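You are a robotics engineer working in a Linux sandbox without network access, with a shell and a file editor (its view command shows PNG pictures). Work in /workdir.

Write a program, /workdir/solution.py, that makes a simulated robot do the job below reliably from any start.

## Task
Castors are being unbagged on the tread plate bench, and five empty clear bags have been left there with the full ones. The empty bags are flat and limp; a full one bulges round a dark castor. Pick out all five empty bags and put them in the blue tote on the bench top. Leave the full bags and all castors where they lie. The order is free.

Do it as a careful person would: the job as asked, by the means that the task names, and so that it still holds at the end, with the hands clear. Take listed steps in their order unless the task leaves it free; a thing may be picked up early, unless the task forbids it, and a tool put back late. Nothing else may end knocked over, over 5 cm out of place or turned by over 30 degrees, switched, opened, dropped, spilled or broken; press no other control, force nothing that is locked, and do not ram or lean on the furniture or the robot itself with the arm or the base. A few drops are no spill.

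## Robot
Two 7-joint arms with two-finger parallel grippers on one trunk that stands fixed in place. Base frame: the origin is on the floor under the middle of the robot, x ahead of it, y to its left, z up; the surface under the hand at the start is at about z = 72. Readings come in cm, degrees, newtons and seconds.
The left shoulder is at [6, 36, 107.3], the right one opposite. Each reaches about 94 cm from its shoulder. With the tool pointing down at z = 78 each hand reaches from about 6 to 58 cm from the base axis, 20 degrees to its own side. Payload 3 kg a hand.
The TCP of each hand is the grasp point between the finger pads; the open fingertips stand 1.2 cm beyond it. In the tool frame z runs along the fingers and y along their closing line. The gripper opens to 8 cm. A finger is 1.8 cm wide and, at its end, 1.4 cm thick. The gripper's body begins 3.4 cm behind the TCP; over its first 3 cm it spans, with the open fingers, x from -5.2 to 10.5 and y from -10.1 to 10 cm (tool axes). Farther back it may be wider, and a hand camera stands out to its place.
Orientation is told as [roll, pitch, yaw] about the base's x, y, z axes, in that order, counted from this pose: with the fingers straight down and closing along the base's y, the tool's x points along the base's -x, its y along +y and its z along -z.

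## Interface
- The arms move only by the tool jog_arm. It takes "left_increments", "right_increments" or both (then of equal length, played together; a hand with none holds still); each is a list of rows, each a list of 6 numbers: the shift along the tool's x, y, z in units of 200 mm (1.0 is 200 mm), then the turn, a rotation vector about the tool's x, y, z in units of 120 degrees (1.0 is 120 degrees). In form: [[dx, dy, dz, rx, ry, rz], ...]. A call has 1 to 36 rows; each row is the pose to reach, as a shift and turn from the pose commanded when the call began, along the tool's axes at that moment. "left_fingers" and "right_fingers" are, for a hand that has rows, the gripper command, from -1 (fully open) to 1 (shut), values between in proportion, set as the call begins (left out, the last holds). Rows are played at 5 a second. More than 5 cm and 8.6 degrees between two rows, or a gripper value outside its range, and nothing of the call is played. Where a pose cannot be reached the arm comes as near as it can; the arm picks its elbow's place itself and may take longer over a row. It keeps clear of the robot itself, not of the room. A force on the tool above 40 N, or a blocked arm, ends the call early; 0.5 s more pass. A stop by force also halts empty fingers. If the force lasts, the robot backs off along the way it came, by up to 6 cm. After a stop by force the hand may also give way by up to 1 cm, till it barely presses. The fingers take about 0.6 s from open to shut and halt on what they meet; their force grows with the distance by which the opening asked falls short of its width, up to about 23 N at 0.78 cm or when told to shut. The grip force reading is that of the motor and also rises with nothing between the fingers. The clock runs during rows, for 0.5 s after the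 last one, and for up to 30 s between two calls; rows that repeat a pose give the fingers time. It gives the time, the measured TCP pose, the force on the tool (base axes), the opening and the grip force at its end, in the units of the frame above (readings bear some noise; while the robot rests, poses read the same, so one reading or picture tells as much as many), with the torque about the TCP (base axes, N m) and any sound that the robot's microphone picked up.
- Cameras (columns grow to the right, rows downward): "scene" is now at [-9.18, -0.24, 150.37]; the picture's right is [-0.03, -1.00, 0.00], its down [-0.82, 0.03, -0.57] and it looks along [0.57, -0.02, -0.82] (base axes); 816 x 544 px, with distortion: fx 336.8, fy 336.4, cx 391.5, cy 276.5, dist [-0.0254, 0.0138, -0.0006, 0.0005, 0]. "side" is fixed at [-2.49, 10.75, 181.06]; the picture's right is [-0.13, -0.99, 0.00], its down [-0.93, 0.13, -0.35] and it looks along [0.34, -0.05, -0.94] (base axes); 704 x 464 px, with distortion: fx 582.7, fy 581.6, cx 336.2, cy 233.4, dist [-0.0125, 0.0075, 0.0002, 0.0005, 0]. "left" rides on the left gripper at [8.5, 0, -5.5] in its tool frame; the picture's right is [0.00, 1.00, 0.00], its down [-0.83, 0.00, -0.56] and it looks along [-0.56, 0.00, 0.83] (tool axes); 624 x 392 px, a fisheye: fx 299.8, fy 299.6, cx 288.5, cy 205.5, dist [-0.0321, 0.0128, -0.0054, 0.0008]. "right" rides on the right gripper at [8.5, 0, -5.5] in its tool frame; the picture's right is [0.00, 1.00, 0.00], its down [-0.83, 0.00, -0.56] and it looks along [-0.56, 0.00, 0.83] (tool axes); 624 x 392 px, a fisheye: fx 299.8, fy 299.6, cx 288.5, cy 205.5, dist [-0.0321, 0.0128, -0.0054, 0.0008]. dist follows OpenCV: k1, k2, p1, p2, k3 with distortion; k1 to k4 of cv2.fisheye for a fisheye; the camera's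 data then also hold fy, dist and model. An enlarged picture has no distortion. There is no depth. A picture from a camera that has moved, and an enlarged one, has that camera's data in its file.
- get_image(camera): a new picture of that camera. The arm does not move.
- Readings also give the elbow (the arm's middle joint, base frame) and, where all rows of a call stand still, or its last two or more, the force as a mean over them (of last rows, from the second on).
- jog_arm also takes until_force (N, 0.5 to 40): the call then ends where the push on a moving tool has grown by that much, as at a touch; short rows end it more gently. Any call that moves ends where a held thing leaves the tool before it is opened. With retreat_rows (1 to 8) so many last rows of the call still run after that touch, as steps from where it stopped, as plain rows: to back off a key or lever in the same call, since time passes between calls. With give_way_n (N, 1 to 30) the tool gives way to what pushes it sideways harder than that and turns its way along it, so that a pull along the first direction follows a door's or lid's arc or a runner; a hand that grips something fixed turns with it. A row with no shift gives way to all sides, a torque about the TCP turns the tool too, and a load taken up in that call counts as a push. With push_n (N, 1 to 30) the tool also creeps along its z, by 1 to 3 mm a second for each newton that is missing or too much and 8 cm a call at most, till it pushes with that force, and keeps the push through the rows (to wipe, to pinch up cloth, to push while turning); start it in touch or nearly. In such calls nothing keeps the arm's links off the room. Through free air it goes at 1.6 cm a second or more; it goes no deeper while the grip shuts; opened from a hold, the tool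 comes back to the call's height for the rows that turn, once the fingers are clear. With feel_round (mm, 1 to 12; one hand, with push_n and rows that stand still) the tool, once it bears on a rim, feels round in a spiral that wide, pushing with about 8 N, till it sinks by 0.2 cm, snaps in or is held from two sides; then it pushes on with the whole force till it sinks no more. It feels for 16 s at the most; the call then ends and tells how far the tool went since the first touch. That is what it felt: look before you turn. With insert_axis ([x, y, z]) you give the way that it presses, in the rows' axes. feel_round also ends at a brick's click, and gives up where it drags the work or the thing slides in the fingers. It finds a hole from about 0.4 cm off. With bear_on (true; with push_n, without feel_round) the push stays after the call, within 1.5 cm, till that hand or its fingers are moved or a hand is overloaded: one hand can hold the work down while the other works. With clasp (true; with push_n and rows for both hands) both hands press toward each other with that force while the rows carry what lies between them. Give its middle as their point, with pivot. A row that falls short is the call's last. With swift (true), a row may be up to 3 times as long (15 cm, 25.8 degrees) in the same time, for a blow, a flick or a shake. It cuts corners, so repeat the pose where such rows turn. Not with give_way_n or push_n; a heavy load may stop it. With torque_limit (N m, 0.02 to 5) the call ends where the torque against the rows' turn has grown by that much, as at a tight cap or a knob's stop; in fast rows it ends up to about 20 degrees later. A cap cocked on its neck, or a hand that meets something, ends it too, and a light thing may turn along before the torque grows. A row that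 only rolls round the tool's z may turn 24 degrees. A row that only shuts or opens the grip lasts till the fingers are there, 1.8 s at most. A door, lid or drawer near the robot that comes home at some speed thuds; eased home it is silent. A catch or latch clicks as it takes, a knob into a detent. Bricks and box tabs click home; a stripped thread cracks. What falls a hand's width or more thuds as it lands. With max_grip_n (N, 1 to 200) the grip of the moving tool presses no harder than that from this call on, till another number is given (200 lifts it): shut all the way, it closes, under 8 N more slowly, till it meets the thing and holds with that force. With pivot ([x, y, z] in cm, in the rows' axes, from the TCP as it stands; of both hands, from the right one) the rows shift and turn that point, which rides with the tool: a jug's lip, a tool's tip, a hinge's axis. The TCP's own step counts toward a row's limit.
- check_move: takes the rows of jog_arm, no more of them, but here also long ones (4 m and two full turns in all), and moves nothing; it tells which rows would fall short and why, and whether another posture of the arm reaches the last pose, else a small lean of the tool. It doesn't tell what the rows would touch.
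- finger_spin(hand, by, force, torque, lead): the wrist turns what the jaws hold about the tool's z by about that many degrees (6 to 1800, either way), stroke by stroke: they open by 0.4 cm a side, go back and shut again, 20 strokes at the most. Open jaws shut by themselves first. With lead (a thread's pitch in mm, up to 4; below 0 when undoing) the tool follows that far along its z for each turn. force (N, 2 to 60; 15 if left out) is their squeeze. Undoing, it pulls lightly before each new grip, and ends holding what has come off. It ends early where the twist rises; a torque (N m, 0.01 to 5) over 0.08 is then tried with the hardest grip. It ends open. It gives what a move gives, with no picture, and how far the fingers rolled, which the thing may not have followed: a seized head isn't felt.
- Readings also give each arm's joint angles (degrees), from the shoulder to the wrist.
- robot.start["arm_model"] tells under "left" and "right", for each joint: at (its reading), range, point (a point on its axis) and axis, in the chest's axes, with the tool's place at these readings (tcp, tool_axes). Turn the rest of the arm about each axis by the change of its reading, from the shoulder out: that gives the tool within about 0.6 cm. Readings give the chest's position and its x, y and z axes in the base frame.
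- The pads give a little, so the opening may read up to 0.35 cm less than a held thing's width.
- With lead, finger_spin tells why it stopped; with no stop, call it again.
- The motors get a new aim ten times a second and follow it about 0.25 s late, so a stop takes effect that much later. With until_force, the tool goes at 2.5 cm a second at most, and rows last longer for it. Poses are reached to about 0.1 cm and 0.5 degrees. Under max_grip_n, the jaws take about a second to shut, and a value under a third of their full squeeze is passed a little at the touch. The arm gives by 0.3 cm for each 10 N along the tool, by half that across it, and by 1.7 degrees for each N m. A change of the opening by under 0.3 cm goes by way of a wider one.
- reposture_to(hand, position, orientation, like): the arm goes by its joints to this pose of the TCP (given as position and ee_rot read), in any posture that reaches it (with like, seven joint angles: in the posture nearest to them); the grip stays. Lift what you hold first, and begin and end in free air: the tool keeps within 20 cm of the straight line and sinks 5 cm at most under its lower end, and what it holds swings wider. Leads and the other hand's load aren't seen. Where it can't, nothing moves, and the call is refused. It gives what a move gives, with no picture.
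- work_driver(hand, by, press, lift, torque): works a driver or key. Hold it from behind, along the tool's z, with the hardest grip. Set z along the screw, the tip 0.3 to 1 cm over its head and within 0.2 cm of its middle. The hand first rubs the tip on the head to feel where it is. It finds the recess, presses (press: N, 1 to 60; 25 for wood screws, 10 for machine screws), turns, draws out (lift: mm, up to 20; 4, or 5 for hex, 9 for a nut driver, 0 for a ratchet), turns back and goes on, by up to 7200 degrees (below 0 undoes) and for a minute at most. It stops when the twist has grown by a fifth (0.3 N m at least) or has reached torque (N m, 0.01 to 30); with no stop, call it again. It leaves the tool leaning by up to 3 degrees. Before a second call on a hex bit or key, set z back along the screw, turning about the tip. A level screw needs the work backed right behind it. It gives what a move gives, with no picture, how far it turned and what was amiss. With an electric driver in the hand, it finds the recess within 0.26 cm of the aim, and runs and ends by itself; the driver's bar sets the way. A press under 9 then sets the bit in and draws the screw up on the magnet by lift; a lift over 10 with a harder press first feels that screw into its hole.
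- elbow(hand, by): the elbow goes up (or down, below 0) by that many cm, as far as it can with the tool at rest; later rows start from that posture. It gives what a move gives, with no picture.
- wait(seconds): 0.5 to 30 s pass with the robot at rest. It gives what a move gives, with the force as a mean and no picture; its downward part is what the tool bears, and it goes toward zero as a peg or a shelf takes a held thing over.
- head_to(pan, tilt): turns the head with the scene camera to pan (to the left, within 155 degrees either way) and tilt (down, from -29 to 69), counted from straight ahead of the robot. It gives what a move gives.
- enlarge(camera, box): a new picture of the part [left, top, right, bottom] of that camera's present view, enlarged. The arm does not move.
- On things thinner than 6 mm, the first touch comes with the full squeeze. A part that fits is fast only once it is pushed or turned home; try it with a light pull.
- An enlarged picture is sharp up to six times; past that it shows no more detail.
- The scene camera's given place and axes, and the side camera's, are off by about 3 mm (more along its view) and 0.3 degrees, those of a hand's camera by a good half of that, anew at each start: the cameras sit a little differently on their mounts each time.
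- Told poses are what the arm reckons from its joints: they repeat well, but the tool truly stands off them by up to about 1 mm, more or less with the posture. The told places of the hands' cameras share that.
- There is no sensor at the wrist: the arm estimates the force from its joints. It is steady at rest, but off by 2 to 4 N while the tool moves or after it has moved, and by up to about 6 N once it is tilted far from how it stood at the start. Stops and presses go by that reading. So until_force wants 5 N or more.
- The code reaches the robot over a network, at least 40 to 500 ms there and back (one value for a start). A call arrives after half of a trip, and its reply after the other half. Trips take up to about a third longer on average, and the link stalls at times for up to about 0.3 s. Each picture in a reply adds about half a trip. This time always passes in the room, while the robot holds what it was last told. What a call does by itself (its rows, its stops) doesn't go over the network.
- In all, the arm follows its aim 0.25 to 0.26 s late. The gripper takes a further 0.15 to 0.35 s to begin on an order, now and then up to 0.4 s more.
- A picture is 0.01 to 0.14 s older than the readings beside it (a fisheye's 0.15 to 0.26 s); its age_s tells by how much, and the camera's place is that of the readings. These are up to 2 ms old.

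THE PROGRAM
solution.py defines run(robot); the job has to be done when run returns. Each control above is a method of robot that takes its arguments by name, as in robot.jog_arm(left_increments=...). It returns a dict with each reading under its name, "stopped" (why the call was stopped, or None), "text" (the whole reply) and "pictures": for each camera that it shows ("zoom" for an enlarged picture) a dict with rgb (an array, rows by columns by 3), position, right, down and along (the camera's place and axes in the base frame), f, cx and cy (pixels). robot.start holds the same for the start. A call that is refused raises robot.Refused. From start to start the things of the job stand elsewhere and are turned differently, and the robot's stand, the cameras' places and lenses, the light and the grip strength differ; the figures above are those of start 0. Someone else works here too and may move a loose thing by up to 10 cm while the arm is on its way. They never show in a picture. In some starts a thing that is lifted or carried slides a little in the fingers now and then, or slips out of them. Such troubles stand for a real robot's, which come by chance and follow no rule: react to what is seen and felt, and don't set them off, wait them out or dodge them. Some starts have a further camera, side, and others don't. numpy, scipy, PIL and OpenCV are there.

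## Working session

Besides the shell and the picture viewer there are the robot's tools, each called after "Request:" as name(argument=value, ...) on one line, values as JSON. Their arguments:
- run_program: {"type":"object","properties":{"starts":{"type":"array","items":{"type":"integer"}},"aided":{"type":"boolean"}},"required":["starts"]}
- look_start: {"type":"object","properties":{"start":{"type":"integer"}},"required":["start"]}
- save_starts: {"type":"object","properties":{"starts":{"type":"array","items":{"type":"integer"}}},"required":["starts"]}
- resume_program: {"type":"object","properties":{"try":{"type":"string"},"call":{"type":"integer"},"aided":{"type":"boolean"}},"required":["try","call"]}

Start 0 reads:
time_s: 0.0
left_position: [55.41, 20.81, 111.19]
left_ee_rot: [0.0, 0.0, -0.1]
left_ft_force: [0.0, 0.0, 0.0]
left_torque: [0.0, 0.0, 0.0]
left_finger_gap: 7.99
left_grip_force: 0.1
left_joint angles: [11.1, -6.9, 5.8, 120.4, 0.8, 66.5, 16.4]
left_elbow: [10.11, 34.41, 139.7]
right_position: [51.3, -26.14, 108.68]
right_ee_rot: [0.0, 0.0, -0.1]
right_ft_force: [0.0, 0.0, 0.0]
right_torque: [0.0, 0.0, 0.0]
right_finger_gap: 7.99
right_grip_force: 0.0
right_joint angles: [6.6, -15.2, 5.4, 132.8, 1.6, 62.3, 11.1]
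right_elbow: [5.62, -35.29, 139.91]
chest position: [-0.0, -0.01, 107.32]
chest axes: [[1.0, -0.0002, 0.0], [0.0002, 1.0, 0.0], [0.0, 0.0, 1.0]]
head pan, tilt: [-1.9, 54.9]
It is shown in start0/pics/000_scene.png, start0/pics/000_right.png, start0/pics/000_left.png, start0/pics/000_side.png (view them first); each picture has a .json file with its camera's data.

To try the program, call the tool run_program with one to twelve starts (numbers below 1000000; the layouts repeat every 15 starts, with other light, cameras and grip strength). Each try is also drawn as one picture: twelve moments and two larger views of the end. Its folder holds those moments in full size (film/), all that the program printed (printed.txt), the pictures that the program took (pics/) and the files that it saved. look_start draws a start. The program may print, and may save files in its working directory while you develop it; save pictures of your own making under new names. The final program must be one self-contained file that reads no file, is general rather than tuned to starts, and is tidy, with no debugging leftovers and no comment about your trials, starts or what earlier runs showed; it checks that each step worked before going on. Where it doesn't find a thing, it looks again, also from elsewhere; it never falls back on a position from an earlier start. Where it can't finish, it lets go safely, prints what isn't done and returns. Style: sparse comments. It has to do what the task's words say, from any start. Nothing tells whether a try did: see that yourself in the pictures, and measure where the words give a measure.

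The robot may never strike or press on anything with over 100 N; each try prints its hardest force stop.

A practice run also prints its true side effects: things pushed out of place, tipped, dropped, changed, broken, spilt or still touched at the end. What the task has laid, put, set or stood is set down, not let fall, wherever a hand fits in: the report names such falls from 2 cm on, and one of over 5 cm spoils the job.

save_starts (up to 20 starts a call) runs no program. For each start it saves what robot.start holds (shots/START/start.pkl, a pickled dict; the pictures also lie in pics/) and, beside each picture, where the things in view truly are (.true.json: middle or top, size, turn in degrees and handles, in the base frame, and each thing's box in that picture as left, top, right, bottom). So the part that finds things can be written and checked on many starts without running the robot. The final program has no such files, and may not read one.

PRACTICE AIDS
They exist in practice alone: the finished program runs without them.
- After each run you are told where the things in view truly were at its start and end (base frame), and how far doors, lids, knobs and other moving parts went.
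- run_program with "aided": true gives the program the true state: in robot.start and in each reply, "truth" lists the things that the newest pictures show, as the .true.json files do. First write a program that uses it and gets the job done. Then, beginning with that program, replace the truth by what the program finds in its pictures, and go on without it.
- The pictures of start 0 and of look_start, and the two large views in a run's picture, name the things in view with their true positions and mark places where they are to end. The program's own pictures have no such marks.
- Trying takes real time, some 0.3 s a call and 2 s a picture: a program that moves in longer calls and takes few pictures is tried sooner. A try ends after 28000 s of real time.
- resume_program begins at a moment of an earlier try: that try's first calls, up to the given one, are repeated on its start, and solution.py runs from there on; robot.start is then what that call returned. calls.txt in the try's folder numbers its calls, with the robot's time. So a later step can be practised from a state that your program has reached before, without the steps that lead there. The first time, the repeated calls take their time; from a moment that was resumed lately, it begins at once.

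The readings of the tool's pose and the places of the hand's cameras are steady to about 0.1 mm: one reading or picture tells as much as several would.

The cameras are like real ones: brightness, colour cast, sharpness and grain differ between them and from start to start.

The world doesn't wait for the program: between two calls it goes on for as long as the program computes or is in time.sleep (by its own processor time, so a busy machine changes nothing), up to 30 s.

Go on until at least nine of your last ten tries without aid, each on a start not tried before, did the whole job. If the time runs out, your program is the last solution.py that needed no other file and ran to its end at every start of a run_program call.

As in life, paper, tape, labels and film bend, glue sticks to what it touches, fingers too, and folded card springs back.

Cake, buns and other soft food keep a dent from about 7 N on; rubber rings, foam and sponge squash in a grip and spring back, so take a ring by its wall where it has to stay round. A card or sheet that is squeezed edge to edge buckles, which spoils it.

```bash
cd /workdir; ls -laR . | head -50; cat start0/pics/*.json; nproc; free -g; python3 -c "import cv2, numpy, scipy; print(cv2.__version__, numpy.__version__, scipy.__version__)"; pip list 2>/dev/null
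```

```text
.:
total 16
drwxr-xr-x  4 agent agent 4096 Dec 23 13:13 .
drwxr-xr-x 22 root  root  4096 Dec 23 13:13 ..
drwxr-xr-x  2 agent agent 4096 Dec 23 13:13 pics
drwxr-xr-x  3 agent agent 4096 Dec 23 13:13 start0

./pics:
total 8
drwxr-xr-x 2 agent agent 4096 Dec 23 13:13 .
drwxr-xr-x 4 agent agent 4096 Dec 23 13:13 ..

./start0:
total 12
drwxr-xr-x 3 agent agent 4096 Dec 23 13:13 .
drwxr-xr-x 4 agent agent 4096 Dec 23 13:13 ..
drwxr-xr-x 2 agent agent 4096 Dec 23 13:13 pics

./start0/pics:
total 2072
drwxr-xr-x 2 agent agent   4096 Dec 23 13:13 .
drwxr-xr-x 3 agent agent   4096 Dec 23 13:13 ..
-rw-r--r-- 1 agent agent    269 Jan  1  1970 000_left.json
-rw-r--r-- 1 agent agent 406309 Jan  1  1970 000_left.png
-rw-r--r-- 1 agent agent    268 Jan  1  1970 000_right.json
-rw-r--r-- 1 agent agent 461445 Jan  1  1970 000_right.png
-rw-r--r-- 1 agent agent    274 Jan  1  1970 000_scene.json
-rw-r--r-- 1 agent agent 698445 Jan  1  1970 000_scene.png
-rw-r--r-- 1 agent agent    274 Jan  1  1970 000_side.json
-rw-r--r-- 1 agent agent 522809 Jan  1  1970 000_side.png
{"position": [46.87, 20.77, 116.74], "right": [0.0015, 1.0, 0.0002], "down": [0.827, -0.0013, 0.5622], "along": [0.5622, -0.0006, -0.827], "f": 299.8, "cx": 288.5, "cy": 205.5, "fy": 299.6, "dist": [-0.0321, 0.0128, -0.0054, 0.0008], "model": "fisheye", "age_s": 0.217}{"position": [42.78, -26.08, 114.2], "right": [0.0005, 1.0, 0.0003], "down": [0.8269, -0.0007, 0.5623], "along": [0.5623, -0.0, -0.8269], "f": 299.8, "cx": 288.5, "cy": 205.5, "fy": 299.6, "dist": [-0.0321, 0.0128, -0.0054, 0.0008], "model": "fisheye", "age_s": 0.188}{"position": [-9.18, -0.24, 150.37], "right": [-0.034, -0.9994, 0.0], "down": [-0.8177, 0.0278, -0.575], "along": [0.5747, -0.0195, -0.8181], "f": 336.8, "cx": 391.5, "cy": 276.5, "fy":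 336.4, "dist": [-0.0254, 0.0138, -0.0006, 0.0005, 0], "model": "radial", "age_s": 0.035}{"position": [-2.49, 10.75, 181.06], "right": [-0.1341, -0.991, 0.0], "down": [-0.9291, 0.1257, -0.3479], "along": [0.3447, -0.0466, -0.9375], "f": 582.7, "cx": 336.2, "cy": 233.4, "fy": 581.6, "dist": [-0.0125, 0.0075, 0.0002, 0.0005, 0], "model": "radial", "age_s": 0.048}2
               total        used        free      shared  buff/cache   available
Mem:               3           0           3           0           0           3
Swap:              0           0           0
4.12.0 2.3.5 1.16.1
```

View /workdir/start0/pics/000_scene.png

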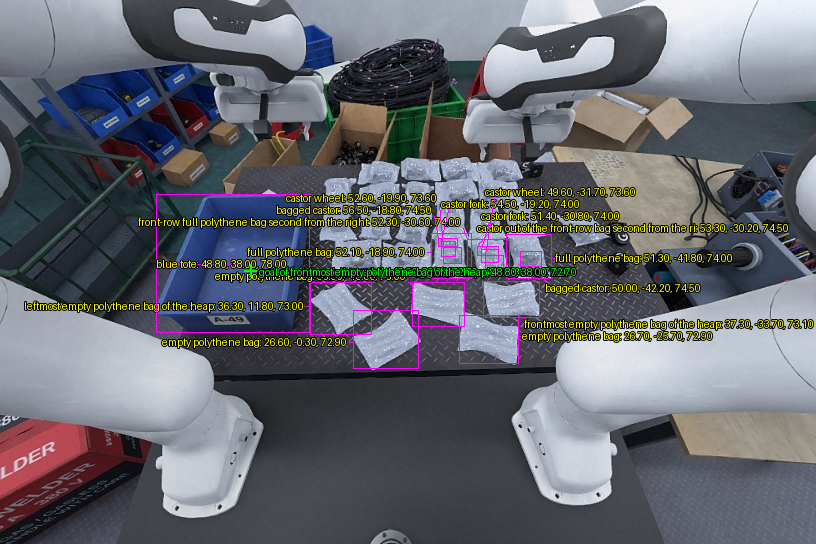

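View /workdir/start0/pics/000_right.png

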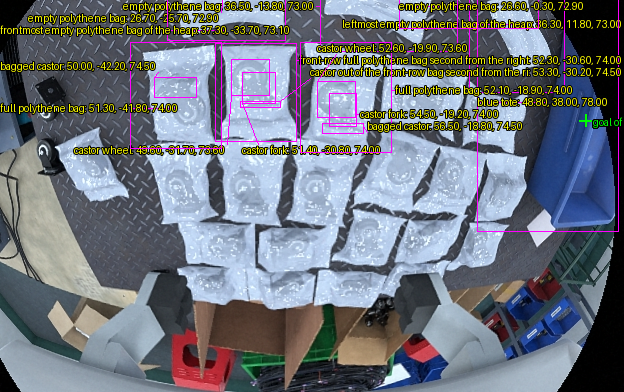

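View /workdir/start0/pics/000_left.png

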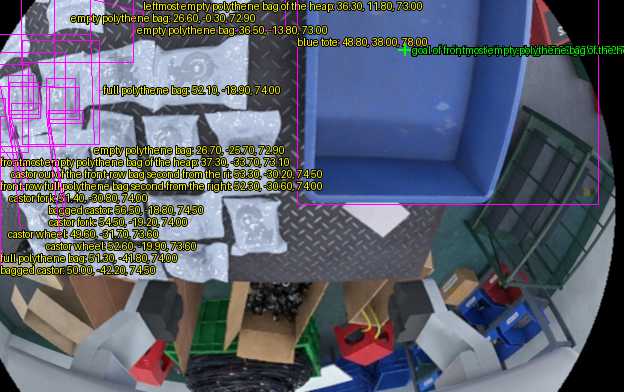

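View /workdir/start0/pics/000_side.png

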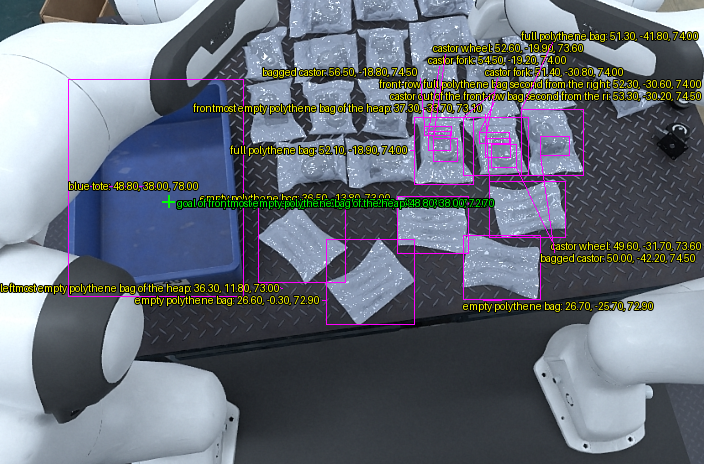

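Request:
save_starts(starts=[0,1,2,3,4,5,6,7,8,9,10,11,12,13,14])

```text
shots/0: start.pkl, pics/000_scene.true.json, pics/000_right.true.json, pics/000_left.true.json, pics/000_side.true.json
shots/1: start.pkl, pics/000_scene.true.json, pics/000_right.true.json, pics/000_left.true.json, pics/000_side.true.json
shots/2: start.pkl, pics/000_scene.true.json, pics/000_right.true.json, pics/000_left.true.json, pics/000_side.true.json
shots/3: start.pkl, pics/000_scene.true.json, pics/000_right.true.json, pics/000_left.true.json, pics/000_side.true.json
shots/4: start.pkl, pics/000_scene.true.json, pics/000_right.true.json, pics/000_left.true.json, pics/000_side.true.json
shots/5: start.pkl, pics/000_scene.true.json, pics/000_right.true.json, pics/000_left.true.json, pics/000_side.true.json
shots/6: start.pkl, pics/000_scene.true.json, pics/000_right.true.json, pics/000_left.true.json, pics/000_side.true.json
shots/7: start.pkl, pics/000_scene.true.json, pics/000_right.true.json, pics/000_left.true.json, pics/000_side.true.json
shots/8: start.pkl, pics/000_scene.true.json, pics/000_right.true.json, pics/000_left.true.json, pics/000_side.true.json
shots/9: start.pkl, pics/000_scene.true.json, pics/000_right.true.json, pics/000_left.true.json, pics/000_side.true.json
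shots/10: start.pkl, pics/000_scene.true.json, pics/000_right.true.json, pics/000_left.true.json, pics/000_side.true.json
shots/11: start.pkl, pics/000_scene.true.json, pics/000_right.true.json, pics/000_left.true.json, pics/000_side.true.json
shots/12: start.pkl, pics/000_scene.true.json, pics/000_right.true.json, pics/000_left.true.json, pics/000_side.true.json
shots/13: start.pkl, pics/000_scene.true.json, pics/000_right.true.json, pics/000_left.true.json, pics/000_side.true.json
shots/14: start.pkl, pics/000_scene.true.json, pics/000_right.true.json, pics/000_left.true.json, pics/000_side.true.json
```

```bash
cd /workdir; ls shots/0 shots/0/pics; cat shots/0/pics/000_scene.true.json; python3 -c "
import pickle
s=pickle.load(open('shots/0/start.pkl','rb'))
for k,v in s.items():
    if k=='pictures':
        for c,p in v.items(): print(c,{a:(b if a!='rgb' else b.shape) for a,b in p.items()})
    else: print(k,repr(v))
"
```

```text
shots/0:
pics
start.pkl

shots/0/pics:
000_left.json
000_left.png
000_left.true.json
000_right.json
000_right.png
000_right.true.json
000_scene.json
000_scene.png
000_scene.true.json
000_side.json
000_side.png
000_side.true.json
{"time_s": 0.0, "things": [{"name": "leftmost empty polythene bag of the heap", "centre": [36.3, 11.8, 73.0], "corners": [[45.1, 11.7, 72.1], [39.0, 20.9, 72.7], [27.8, 12.4, 73.0], [34.0, 3.2, 73.4]], "top_z": 74.2, "box": [310, 282, 371, 334]}, {"name": "blue tote", "centre": [48.8, 38.0, 78.0], "size": [30.0, 40.0, 12.0], "yaw": -90.0, "tilt": 0, "foot_top_z": [72.0, 84.0], "box": [156, 194, 309, 332]}, {"name": "empty polythene bag", "centre": [26.6, -0.3, 72.9], "corners": [[35.1, -3.0, 73.7], [28.0, 8.9, 72.0], [18.4, 3.5, 72.8], [25.6, -8.6, 73.0]], "top_z": 74.2, "box": [353, 310, 418, 368]}, {"name": "empty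 polythene bag", "centre": [36.5, -13.8, 73.0], "corners": [[43.6, -8.1, 73.2], [32.6, -6.5, 74.4], [29.8, -20.1, 72.0], [40.7, -21.8, 72.4]], "top_z": 74.4, "box": [412, 282, 464, 326]}, {"name": "empty polythene bag", "centre": [26.7, -25.7, 72.9], "corners": [[34.1, -20.8, 72.5], [23.3, -17.6, 72.0], [18.7, -31.0, 73.1], [29.3, -34.0, 73.1]], "top_z": 74.2, "box": [459, 315, 518, 363]}, {"name": "frontmost empty polythene bag of the heap", "centre": [37.3, -33.7, 73.1], "corners": [[43.2, -41.2, 72.9], [43.0, -27.0, 73.8], [31.8, -26.9, 73.8], [32.3, -40.9, 72.0]], "top_z": 74.2, "box": [483, 281, 539, 317]}, {"name": "castor out of the front-row bag second from the ri", "centre": [53.3, -30.2, 74.5], "size": [5.0, 5.0, 0.4], "yaw": -89.0, "tilt": 102, "foot_top_z": [72.0, 77.0], "box": [477, 246, 498, 255]}, {"name": "front-row full polythene bag second from the right", "centre": [52.3, -30.6, 74.0], "corners": [[59.2, -25.2, 73.4], [45.2, -25.2, 75.2], [44.8, -35.6, 74.2], [58.9, -36.4, 73.2]], "top_z": 77.5, "box": [467, 239, 509, 274]}, {"name": "castor fork", "centre": [51.4, -30.8, 74.0], "moves": "turns", "axis": [-0.98, -0.01, -0.22], "pivot": [52.8, -30.2, 74.4], "now": -2.6, "shut_open": [0.0, 360.0], "box": [481, 249, 498, 262]}, {"name": "full polythene bag", "centre": [52.1, -18.9, 74.0], "corners": [[59.9, -14.4, 75.9], [45.9, -13.1, 72.7], [44.6, -24.2, 73.7], [58.8, -24.7, 73.3]], "top_z": 77.5, "box": [431, 233, 471, 278]}, {"name": "bagged castor", "centre": [56.5, -18.8, 74.5], "size": [5.0, 5.0, 0.4], "yaw": -95.0, "tilt": 102, "foot_top_z": [72.0, 77.0], "box": [438, 238, 457, 246]}, {"name": "castor fork", "centre": [54.5, -19.2, 74.0], "moves": "turns", "axis": [-0.97, 0.08, -0.22], "pivot": [55.9, -18.8, 74.4], "now": -2.2, "shut_open": [0.0, 360.0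], "box": [441, 241, 455, 256]}, {"name": "castor wheel", "centre": [49.6, -31.7, 73.6], "moves": "turns", "axis": [-0.21, -0.05, 0.98], "pivot": [49.6, -31.7, 73.6], "now": -0.4, "shut_open": [0.0, 360.0], "box": [485, 255, 503, 271]}, {"name": "castor wheel", "centre": [52.6, -19.9, 73.6], "moves": "turns", "axis": [-0.22, -0.02, 0.98], "pivot": [52.6, -19.9, 73.6], "now": -0.0, "shut_open": [0.0, 360.0], "box": [443, 247, 461, 263]}, {"name": "full polythene bag", "centre": [51.3, -41.8, 74.0], "corners": [[58.4, -47.1, 73.3], [58.6, -36.7, 76.0], [44.6, -36.6, 73.1], [44.3, -47.8, 72.4]], "top_z": 77.8, "box": [506, 234, 551, 278]}, {"name": "bagged castor", "centre": [50.0, -42.2, 74.5], "size": [5.0, 5.0, 0.4], "yaw": 90.0, "tilt": 103, "foot_top_z": [72.0, 77.0], "box": [520, 251, 541, 266]}]}stopped None
text 'time_s: 0.0\nleft_position: [55.41, 20.81, 111.19]\nleft_ee_rot: [0.0, 0.0, -0.1]\nleft_ft_force: [0.0, 0.0, 0.0]\nleft_torque: [0.0, 0.0, 0.0]\nleft_finger_gap: 7.99\nleft_grip_force: 0.1\nleft_joint angles: [11.1, -6.9, 5.8, 120.4, 0.8, 66.5, 16.4]\nleft_elbow: [10.11, 34.41, 139.7]\nright_position: [51.3, -26.14, 108.68]\nright_ee_rot: [0.0, 0.0, -0.1]\nright_ft_force: [0.0, 0.0, 0.0]\nright_torque: [0.0, 0.0, 0.0]\nright_finger_gap: 7.99\nright_grip_force: 0.0\nright_joint angles: [6.6, -15.2, 5.4, 132.8, 1.6, 62.3, 11.1]\nright_elbow: [5.62, -35.29, 139.91]\nchest position: [-0.0, -0.01, 107.32]\nchest axes: [[1.0, -0.0002, 0.0], [0.0002, 1.0, 0.0], [0.0, 0.0, 1.0]]\nhead pan, tilt: [-1.9, 54.9]'
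time_s 0.0
left_position [55.41, 20.81, 111.19]
left_ee_rot [0.0, 0.0, -0.1]
left_ft_force [0.0, 0.0, 0.0]
left_torque [0.0, 0.0, 0.0]
left_finger_gap 7.99
left_grip_force 0.1
left_joint angles [11.1, -6.9, 5.8, 120.4, 0.8, 66.5, 16.4]
left_elbow [10.11, 34.41, 139.7]
right_position [51.3, -26.14, 108.68]
right_ee_rot [0.0, 0.0, -0.1]
right_ft_force [0.0, 0.0, 0.0]
right_torque [0.0, 0.0, 0.0]
right_finger_gap 7.99
right_grip_force 0.0
right_joint angles [6.6, -15.2, 5.4, 132.8, 1.6, 62.3, 11.1]
right_elbow [5.62, -35.29, 139.91]
chest position [-0.0, -0.01, 107.32]
chest axes [[1.0, -0.0002, 0.0], [0.0002, 1.0, 0.0], [0.0, 0.0, 1.0]]
head pan, tilt [-1.9, 54.9]
scene {'position': array([ -9.18,  -0.24, 150.37]), 'right': array([-0.034 , -0.9994,  0.    ]), 'down': array([-0.8177,  0.0278, -0.575 ]), 'along': array([ 0.5747, -0.0195, -0.8181]), 'f': 336.8, 'cx': 391.5, 'cy': 276.5, 'fy': 336.4, 'dist': array([-0.0254,  0.0138, -0.0006,  0.0005,  0.    ]), 'model': 'radial', 'age_s': 0.035, 'rgb': (544, 816, 3)}
right {'position': array([ 42.78, -26.08, 114.2 ]), 'right': array([5.e-04, 1.e+00, 3.e-04]), 'down': array([ 8.269e-01, -7.000e-04,  5.623e-01]), 'along': array([ 0.5623, -0.    , -0.8269]), 'f': 299.8, 'cx': 288.5, 'cy': 205.5, 'fy': 299.6, 'dist': array([-0.0321,  0.0128, -0.0054,  0.0008]), 'model': 'fisheye', 'age_s': 0.188, 'rgb': (392, 624, 3)}
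left {'position': array([ 46.87,  20.77, 116.74]), 'right': array([1.5e-03, 1.0e+00, 2.0e-04]), 'down': array([ 0.827 , -0.0013,  0.5622]), 'along': array([ 5.622e-01, -6.000e-04, -8.270e-01]), 'f': 299.8, 'cx': 288.5, 'cy': 205.5, 'fy': 299.6, 'dist': array([-0.0321,  0.0128, -0.0054,  0.0008]), 'model': 'fisheye', 'age_s': 0.217, 'rgb': (392, 624, 3)}
side {'position': array([ -2.49,  10.75, 181.06]), 'right': array([-0.1341, -0.991 ,  0.    ]), 'down': array([-0.9291,  0.1257, -0.3479]), 'along': array([ 0.3447, -0.0466, -0.9375]), 'f': 582.7, 'cx': 336.2, 'cy': 233.4, 'fy': 581.6, 'dist': array([-0.0125,  0.0075,  0.0002,  0.0005,  0.    ]), 'model': 'radial', 'age_s': 0.048, 'rgb': (464, 704, 3)}
arm_model {'left': {'at': [11.08, -6.93, 5.75, 120.42, 0.78, 66.5, 16.36], 'range': [[-164.0, 164.0], [-99.0, 99.0], [-164.0, 164.0], [6.0, 174.0], [-164.0, 164.0], [-33.0, 179.0], [-209.0, 119.0]], 'point': [[6.0, 36.0, 0.0], [6.0, 36.0, 0.0], [2.26, 36.73, 31.37], [10.09, 34.36, 32.36], [46.98, 23.33, 24.6], [46.98, 23.33, 24.6], [55.42, 20.83, 13.89]], 'axis': [[0.0, 0.0, -1.0], [0.1921, 0.9814, 0.0], [0.1185, -0.0232, -0.9927], [0.2888, 0.9573, 0.0121], [-0.8792, 0.2602, 0.3991], [0.2836, 0.9589, -0.0003], [0.0005, 0.0002, 1.0]], 'slides': [False, False, False, False, False, False, False], 'tcp': [55.41, 20.83, 3.89], 'tool_axes': [[-1.0, 0.002, 0.0005], [0.002, 1.0, -0.0002], [-0.0005, -0.0002, -1.0]]}, 'right': {'at': [6.58, -15.17, 5.39, 132.84, 1.59, 62.3, 11.09], 'range': [[-164.0, 164.0], [-99.0, 99.0], [-164.0, 164.0], [6.0, 174.0], [-164.0, 164.0], [-33.0, 179.0], [-209.0, 119.0]], 'point': [[6.0, -36.0, 0.0], [6.0, -36.0, 0.0], [-2.21, -36.95, 30.5], [5.57, -35.27, 32.65], [42.66, -27.8, 22.08], [42.66, -27.8, 22.08], [51.29, -26.11, 11.38]], 'axis': [[0.0, 0.0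, 1.0], [-0.1146, 0.9934, 0.0], [-0.2599, -0.03, 0.9652], [-0.2041, 0.9786, -0.0246], [0.8688, 0.1695, -0.4653], [-0.1915, 0.9815, 0.0], [-0.0005, -0.0001, -1.0]], 'slides': [False, False, False, False, False, False, False], 'tcp': [51.28, -26.12, 1.37], 'tool_axes': [[-1.0, 0.0009, 0.0005], [0.0009, 1.0, -0.0001], [-0.0005, -0.0001, -1.0]]}}
```

```bash
cd /workdir; mkdir -p dev; cat > dev/mont.py <<'E'
import pickle, json, numpy as np, cv2
ims=[]
for i in range(15):
    s=pickle.load(open(f'shots/{i}/start.pkl','rb'))
    im=s['pictures']['scene']['rgb'][:,:,::-1].copy()
    cv2.putText(im,str(i),(10,40),0,1.2,(0,0,255),2)
    ims.append(im)
    print('---',i,s['left_position'],s['right_position'],s['head pan, tilt'],s['pictures']['scene']['position'],s['chest position'],list(s['pictures']),[ (p['rgb'].shape[:2],p['f']) for p in s['pictures'].values()])
    for t in json.load(open(f'shots/{i}/pics/000_scene.true.json'))['things']:
        if 'bag' in t['name'].split() and 'castor' not in t['name'] or 'tote' in t['name']:
            print('   ',t['name'][:30].ljust(30),t['centre'],t.get('top_z'),t.get('yaw'),t.get('size'),t.get('foot_top_z'))
for k in range(4):
    g=ims[4*k:4*k+4]
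    g=[cv2.resize(x,(816,544)) for x in g]
    while len(g)<4:g.append(np.zeros_like(g[0]))
    cv2.imwrite(f'dev/m{k}.png',np.vstack([np.hstack(g[:2]),np.hstack(g[2:])]))
E
python3 dev/mont.py
```

```text
--- 0 [55.41, 20.81, 111.19] [51.3, -26.14, 108.68] [-1.9, 54.9] [ -9.18  -0.24 150.37] [-0.0, -0.01, 107.32] ['scene', 'right', 'left', 'side'] [((544, 816), 336.8), ((392, 624), 299.8), ((392, 624), 299.8), ((464, 704), 582.7)]
    leftmost empty polythene bag o [36.3, 11.8, 73.0] 74.2 None None None
    blue tote                      [48.8, 38.0, 78.0] None -90.0 [30.0, 40.0, 12.0] [72.0, 84.0]
    empty polythene bag            [26.6, -0.3, 72.9] 74.2 None None None
    empty polythene bag            [36.5, -13.8, 73.0] 74.4 None None None
    empty polythene bag            [26.7, -25.7, 72.9] 74.2 None None None
    frontmost empty polythene bag  [37.3, -33.7, 73.1] 74.2 None None None
    front-row full polythene bag s [52.3, -30.6, 74.0] 77.5 None None None
    full polythene bag             [52.1, -18.9, 74.0] 77.5 None None None
    full polythene bag             [51.3, -41.8, 74.0] 77.8 None None None
--- 1 [65.09, 11.93, 109.97] [48.95, -31.83, 114.97] [-7.2, 52.5] [ -8.99  -0.93 150.68] [0.01, 0.01, 107.31] ['scene', 'right', 'left', 'side'] [((544, 816), 405.8), ((392, 624), 299.8), ((392, 624), 299.8), ((464, 704), 592.0)]
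    leftmost empty polythene bag o [36.3, 1.8, 73.0] 74.2 None None None
    blue tote                      [44.7, 28.0, 78.0] None -90.0 [30.0, 40.0, 12.0] [72.0, 84.0]
    empty polythene bag            [26.6, -10.3, 72.9] 74.2 None None None
    empty polythene bag            [36.5, -23.8, 73.0] 74.4 None None None
    empty polythene bag            [26.7, -35.6, 72.9] 74.2 None None None
    frontmost empty polythene bag  [37.3, -43.7, 73.1] 74.2 None None None
    full polythene bag             [66.1, 4.6, 74.2] 77.7 None None None
    full polythene bag             [81.6, 5.2, 74.0] 77.6 None None None
    front left full polythene bag  [53.0, -1.7, 74.1] 77.6 None None None
--- 2 [53.75, 0.77, 115.87] [40.16, -32.56, 105.36] [-8.9, 59.6] [ -9.77  -1.04 149.81] [0.01, 0.01, 107.28] ['scene', 'right', 'left', 'side'] [((544, 816), 435.9), ((392, 624), 299.8), ((392, 624), 299.8), ((464, 704), 628.6)]
    leftmost empty polythene bag o [41.3, -3.2, 73.0] 74.2 None None None
    blue tote                      [47.2, 24.7, 78.0] None -90.0 [30.0, 40.0, 12.0] [72.0, 84.0]
    empty polythene bag            [31.6, -15.3, 72.9] 74.2 None None None
    empty polythene bag            [41.5, -28.8, 73.0] 74.4 None None None
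    empty polythene bag            [31.7, -40.7, 72.9] 74.2 None None None
    frontmost empty polythene bag  [42.3, -48.7, 73.1] 74.2 None None None
    full polythene bag             [57.1, -33.9, 74.0] 77.5 None None None
    full polythene bag             [56.4, -21.1, 74.0] 77.3 None None None
    front-row full polythene bag s [57.2, -45.6, 74.0] 77.5 None None None
--- 3 [39.33, 49.91, 115.66] [40.53, 6.6, 109.18] [34.3, 56.4] [-10.56   3.98 150.19] [0.0, -0.01, 107.3] ['scene', 'right', 'left', 'side'] [((544, 816), 415.3), ((392, 624), 299.8), ((392, 624), 299.8), ((464, 704), 563.9)]
    leftmost empty polythene bag o [36.3, 41.8, 73.0] 74.2 None None None
    blue tote                      [48.7, 68.0, 78.0] None -90.0 [30.0, 40.0, 12.0] [72.0, 84.0]
    empty polythene bag            [26.6, 29.7, 72.9] 74.2 None None None
    empty polythene bag            [36.5, 16.2, 73.0] 74.4 None None None
    empty polythene bag            [26.7, 4.3, 72.9] 74.2 None None None
    frontmost empty polythene bag  [37.3, -3.7, 73.1] 74.2 None None None
    full polythene bag             [52.1, 11.1, 74.0] 77.5 None None None
    front-row full polythene bag s [52.3, -0.6, 74.0] 77.5 None None None
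    full polythene bag             [51.4, 23.9, 74.0] 77.3 None None None
--- 4 [48.13, 19.54, 112.87] [54.18, -27.23, 105.47] [-14.6, 44.6] [ -8.5   -2.06 151.77] [-0.01, -0.01, 107.32] ['scene', 'right', 'left', 'side'] [((544, 816), 401.8), ((392, 624), 299.8), ((392, 624), 299.8), ((464, 704), 387.0)]
    leftmost empty polythene bag o [71.3, -33.2, 73.0] 74.2 None None None
    blue tote                      [68.6, -7.0, 78.0] None -90.0 [30.0, 40.0, 12.0] [72.0, 84.0]
    empty polythene bag            [61.6, -45.3, 72.9] 74.2 None None None
    empty polythene bag            [71.5, -58.8, 73.0] 74.4 None None None
    empty polythene bag            [61.7, -70.7, 72.9] 74.2 None None None
    frontmost empty polythene bag  [72.3, -78.7, 73.1] 74.2 None None None
--- 5 [40.72, 5.5, 110.97] [35.28, -40.07, 115.41] [3.6, 61.3] [ -9.91   0.41 149.6 ] [0.01, 0.0, 107.3] ['scene', 'right', 'left', 'side'] [((544, 816), 318.3), ((392, 624), 299.8), ((392, 624), 299.8), ((464, 704), 628.6)]
    leftmost empty polythene bag o [41.3, -3.2, 73.0] 74.2 None None None
    blue tote                      [37.9, 23.0, 78.0] None -90.0 [30.0, 40.0, 12.0] [72.0, 84.0]
    empty polythene bag            [31.6, -15.3, 72.9] 74.2 None None None
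    empty polythene bag            [41.5, -28.8, 73.0] 74.4 None None None
    empty polythene bag            [31.7, -40.6, 72.9] 74.2 None None None
    frontmost empty polythene bag  [42.3, -48.7, 73.1] 74.2 None None None
    front left full polythene bag  [58.0, -6.7, 74.1] 77.6 None None None
--- 6 [36.96, 46.52, 105.06] [54.58, 9.45, 110.09] [26.0, 59.0] [-10.31   2.97 149.87] [-0.01, -0.01, 107.28] ['scene', 'right', 'left', 'side'] [((544, 816), 320.8), ((392, 624), 299.8), ((392, 624), 299.8), ((464, 704), 588.7)]
    leftmost empty polythene bag o [36.3, 61.8, 73.0] 74.2 None None None
    blue tote                      [47.0, 91.4, 78.0] None 92.0 [30.0, 40.0, 12.0] [72.0, 84.0]
    empty polythene bag            [26.6, 49.7, 72.9] 74.2 None None None
    empty polythene bag            [36.5, 36.2, 73.0] 74.4 None None None
    empty polythene bag            [26.7, 24.3, 72.9] 74.2 None None None
    frontmost empty polythene bag  [37.3, 16.3, 73.1] 74.2 None None None
    full polythene bag             [51.4, 43.9, 74.0] 77.3 None None None
    full polythene bag             [51.3, 8.2, 74.0] 77.8 None None None
    front left full polythene bag  [53.1, 58.3, 74.1] 77.6 None None None
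--- 7 [59.08, 28.19, 112.81] [56.33, -20.93, 112.55] [13.4, 53.9] [ -9.28   1.69 150.5 ] [-0.0, 0.01, 107.31] ['scene', 'right', 'left', 'side'] [((544, 816), 327.6), ((392, 624), 299.8), ((392, 624), 299.8), ((464, 704), 497.2)]
    leftmost empty polythene bag o [36.3, 11.8, 73.0] 74.2 None None None
    blue tote                      [40.6, 39.1, 78.0] None 95.0 [30.0, 40.0, 12.0] [72.0, 84.0]
    empty polythene bag            [26.6, -0.3, 72.9] 74.2 None None None
    empty polythene bag            [36.5, -13.8, 73.0] 74.4 None None None
    empty polythene bag            [26.7, -25.7, 72.9] 74.2 None None None
    frontmost empty polythene bag  [37.3, -33.7, 73.1] 74.2 None None None
    full polythene bag             [52.1, -18.9, 74.0] 77.5 None None None
    front-row full polythene bag s [52.3, -30.6, 74.0] 77.5 None None None
    full polythene bag             [66.4, -21.0, 73.8] 77.8 None None None
--- 8 [29.6, 43.75, 115.53] [40.55, 6.42, 111.09] [36.8, 51.4] [-10.34   4.54 150.82] [-0.0, -0.0, 107.3] ['scene', 'right', 'left', 'side'] [((544, 816), 317.7), ((392, 624), 299.8), ((392, 624), 299.8), ((464, 704), 628.6)]
    leftmost empty polythene bag o [36.3, 61.8, 73.0] 74.2 None None None
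    blue tote                      [36.3, 90.9, 78.0] None 93.0 [30.0, 40.0, 12.0] [72.0, 84.0]
    empty polythene bag            [26.6, 49.7, 72.9] 74.2 None None None
    empty polythene bag            [36.5, 36.2, 73.0] 74.4 None None None
    empty polythene bag            [26.7, 24.3, 72.9] 74.2 None None None
    frontmost empty polythene bag  [37.3, 16.3, 73.1] 74.2 None None None
    full polythene bag             [51.3, 8.2, 74.0] 77.8 None None None
    front-row full polythene bag s [52.3, 19.4, 74.0] 77.5 None None None
--- 9 [46.9, 50.04, 112.9] [57.16, 0.54, 107.15] [33.3, 56.4] [-10.5    3.88 150.18] [0.01, -0.0, 107.29] ['scene', 'right', 'left', 'side'] [((544, 816), 372.5), ((392, 624), 299.8), ((392, 624), 299.8), ((464, 704), 583.2)]
    leftmost empty polythene bag o [36.3, 51.8, 73.0] 74.2 None None None
    blue tote                      [35.7, 80.2, 78.0] None 84.0 [30.0, 40.0, 12.0] [72.0, 84.0]
    empty polythene bag            [26.6, 39.7, 72.9] 74.2 None None None
    empty polythene bag            [36.5, 26.2, 73.0] 74.4 None None None
    empty polythene bag            [26.7, 14.4, 72.9] 74.2 None None None
    frontmost empty polythene bag  [37.3, 6.3, 73.1] 74.2 None None None
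    full polythene bag             [51.3, -1.8, 74.0] 77.8 None None None
    full polythene bag             [65.8, -3.6, 74.2] 77.8 None None None
    front-row full polythene bag s [52.3, 9.4, 74.0] 77.5 None None None
--- 10 [49.91, 18.17, 105.27] [55.6, -22.3, 114.61] [-20.8, 41.8] [ -8.57  -2.97 152.17] [-0.01, -0.02, 107.29] ['scene', 'right', 'left', 'side'] [((544, 816), 335.7), ((392, 624), 299.8), ((392, 624), 299.8), ((464, 704), 439.4)]
    leftmost empty polythene bag o [81.3, -28.2, 73.0] 74.2 None None None
    blue tote                      [78.5, -2.0, 78.0] None -90.0 [30.0, 40.0, 12.0] [72.0, 84.0]
    empty polythene bag            [71.6, -40.3, 72.9] 74.2 None None None
    empty polythene bag            [81.5, -53.8, 73.0] 74.4 None None None
    empty polythene bag            [71.7, -65.7, 72.9] 74.2 None None None
    frontmost empty polythene bag  [82.3, -73.7, 73.1] 74.2 None None None
--- 11 [51.02, 19.56, 106.48] [60.66, -25.91, 105.72] [13.2, 55.8] [ -9.46   1.63 150.26] [0.01, 0.01, 107.31] ['scene', 'right', 'left', 'side'] [((544, 816), 438.1), ((392, 624), 299.8), ((392, 624), 299.8), ((464, 704), 592.4)]
    leftmost empty polythene bag o [36.3, 11.8, 73.0] 74.2 None None None
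    blue tote                      [40.0, 41.8, 78.0] None -90.0 [30.0, 40.0, 12.0] [72.0, 84.0]
    empty polythene bag            [26.6, -0.3, 72.9] 74.2 None None None
    empty polythene bag            [36.5, -13.8, 73.0] 74.4 None None None
    empty polythene bag            [26.7, -25.7, 72.9] 74.2 None None None
    frontmost empty polythene bag  [37.3, -33.7, 73.1] 74.2 None None None
    full polythene bag             [66.4, -21.0, 73.8] 77.8 None None None
    second-row full polythene bag  [66.2, -32.3, 73.7] 77.6 None None None
    front-row full polythene bag s [52.3, -30.6, 74.0] 77.5 None None None
    full polythene bag             [52.1, -18.9, 74.0] 77.5 None None None
--- 12 [33.24, 4.8, 115.92] [36.02, -37.41, 109.8] [3.3, 58.2] [ -9.54   0.4  149.96] [-0.01, -0.01, 107.3] ['scene', 'right', 'left', 'side'] [((544, 816), 382.9), ((392, 624), 299.8), ((392, 624), 299.8), ((464, 704), 605.5)]
    leftmost empty polythene bag o [41.3, -3.2, 73.0] 74.2 None None None
    blue tote                      [41.1, 23.0, 78.0] None -90.0 [30.0, 40.0, 12.0] [72.0, 84.0]
    empty polythene bag            [31.6, -15.3, 72.9] 74.2 None None None
    empty polythene bag            [41.5, -28.8, 73.0] 74.4 None None None
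    empty polythene bag            [31.7, -40.6, 72.9] 74.2 None None None
    frontmost empty polythene bag  [42.3, -48.7, 73.1] 74.2 None None None
    front-row full polythene bag s [57.3, -45.6, 74.0] 77.5 None None None
    full polythene bag             [57.1, -33.9, 74.0] 77.5 None None None
    full polythene bag             [56.4, -21.0, 74.0] 77.3 None None None
--- 13 [48.53, 17.09, 109.18] [49.9, -26.1, 111.84] [8.9, 45.3] [ -8.39   1.25 151.66] [-0.01, 0.0, 107.31] ['scene', 'right', 'left', 'side'] [((544, 816), 321.5), ((392, 624), 299.8), ((392, 624), 299.8), ((464, 704), 628.6)]
    leftmost empty polythene bag o [41.3, 6.8, 73.0] 74.2 None None None
    blue tote                      [54.5, 35.9, 78.0] None -90.0 [30.0, 40.0, 12.0] [72.0, 84.0]
    empty polythene bag            [31.6, -5.3, 72.9] 74.2 None None None
    empty polythene bag            [41.5, -18.8, 73.0] 74.4 None None None
    empty polythene bag            [31.7, -30.6, 72.9] 74.2 None None None
    frontmost empty polythene bag  [42.3, -38.7, 73.1] 74.2 None None None
    full polythene bag             [57.1, -23.9, 74.0] 77.5 None None None
    front left full polythene bag  [58.0, 3.3, 74.1] 77.6 None None None
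    front-row full polythene bag s [57.3, -35.6, 74.0] 77.5 None None None
--- 14 [54.91, 25.3, 109.81] [55.82, -21.09, 112.79] [-24.3, 48.9] [ -9.29  -3.22 151.17] [0.01, 0.01, 107.28] ['scene', 'right', 'left', 'side'] [((544, 816), 378.3), ((392, 624), 299.8), ((392, 624), 299.8), ((464, 704), 381.6)]
    leftmost empty polythene bag o [76.3, -28.2, 73.0] 74.2 None None None
    blue tote                      [72.7, -2.0, 78.0] None -90.0 [30.0, 40.0, 12.0] [72.0, 84.0]
    empty polythene bag            [66.6, -40.3, 72.9] 74.2 None None None
    empty polythene bag            [76.5, -53.8, 73.0] 74.4 None None None
    empty polythene bag            [66.7, -65.7, 72.9] 74.2 None None None
    frontmost empty polythene bag  [77.3, -73.7, 73.1] 74.2 None None None
```

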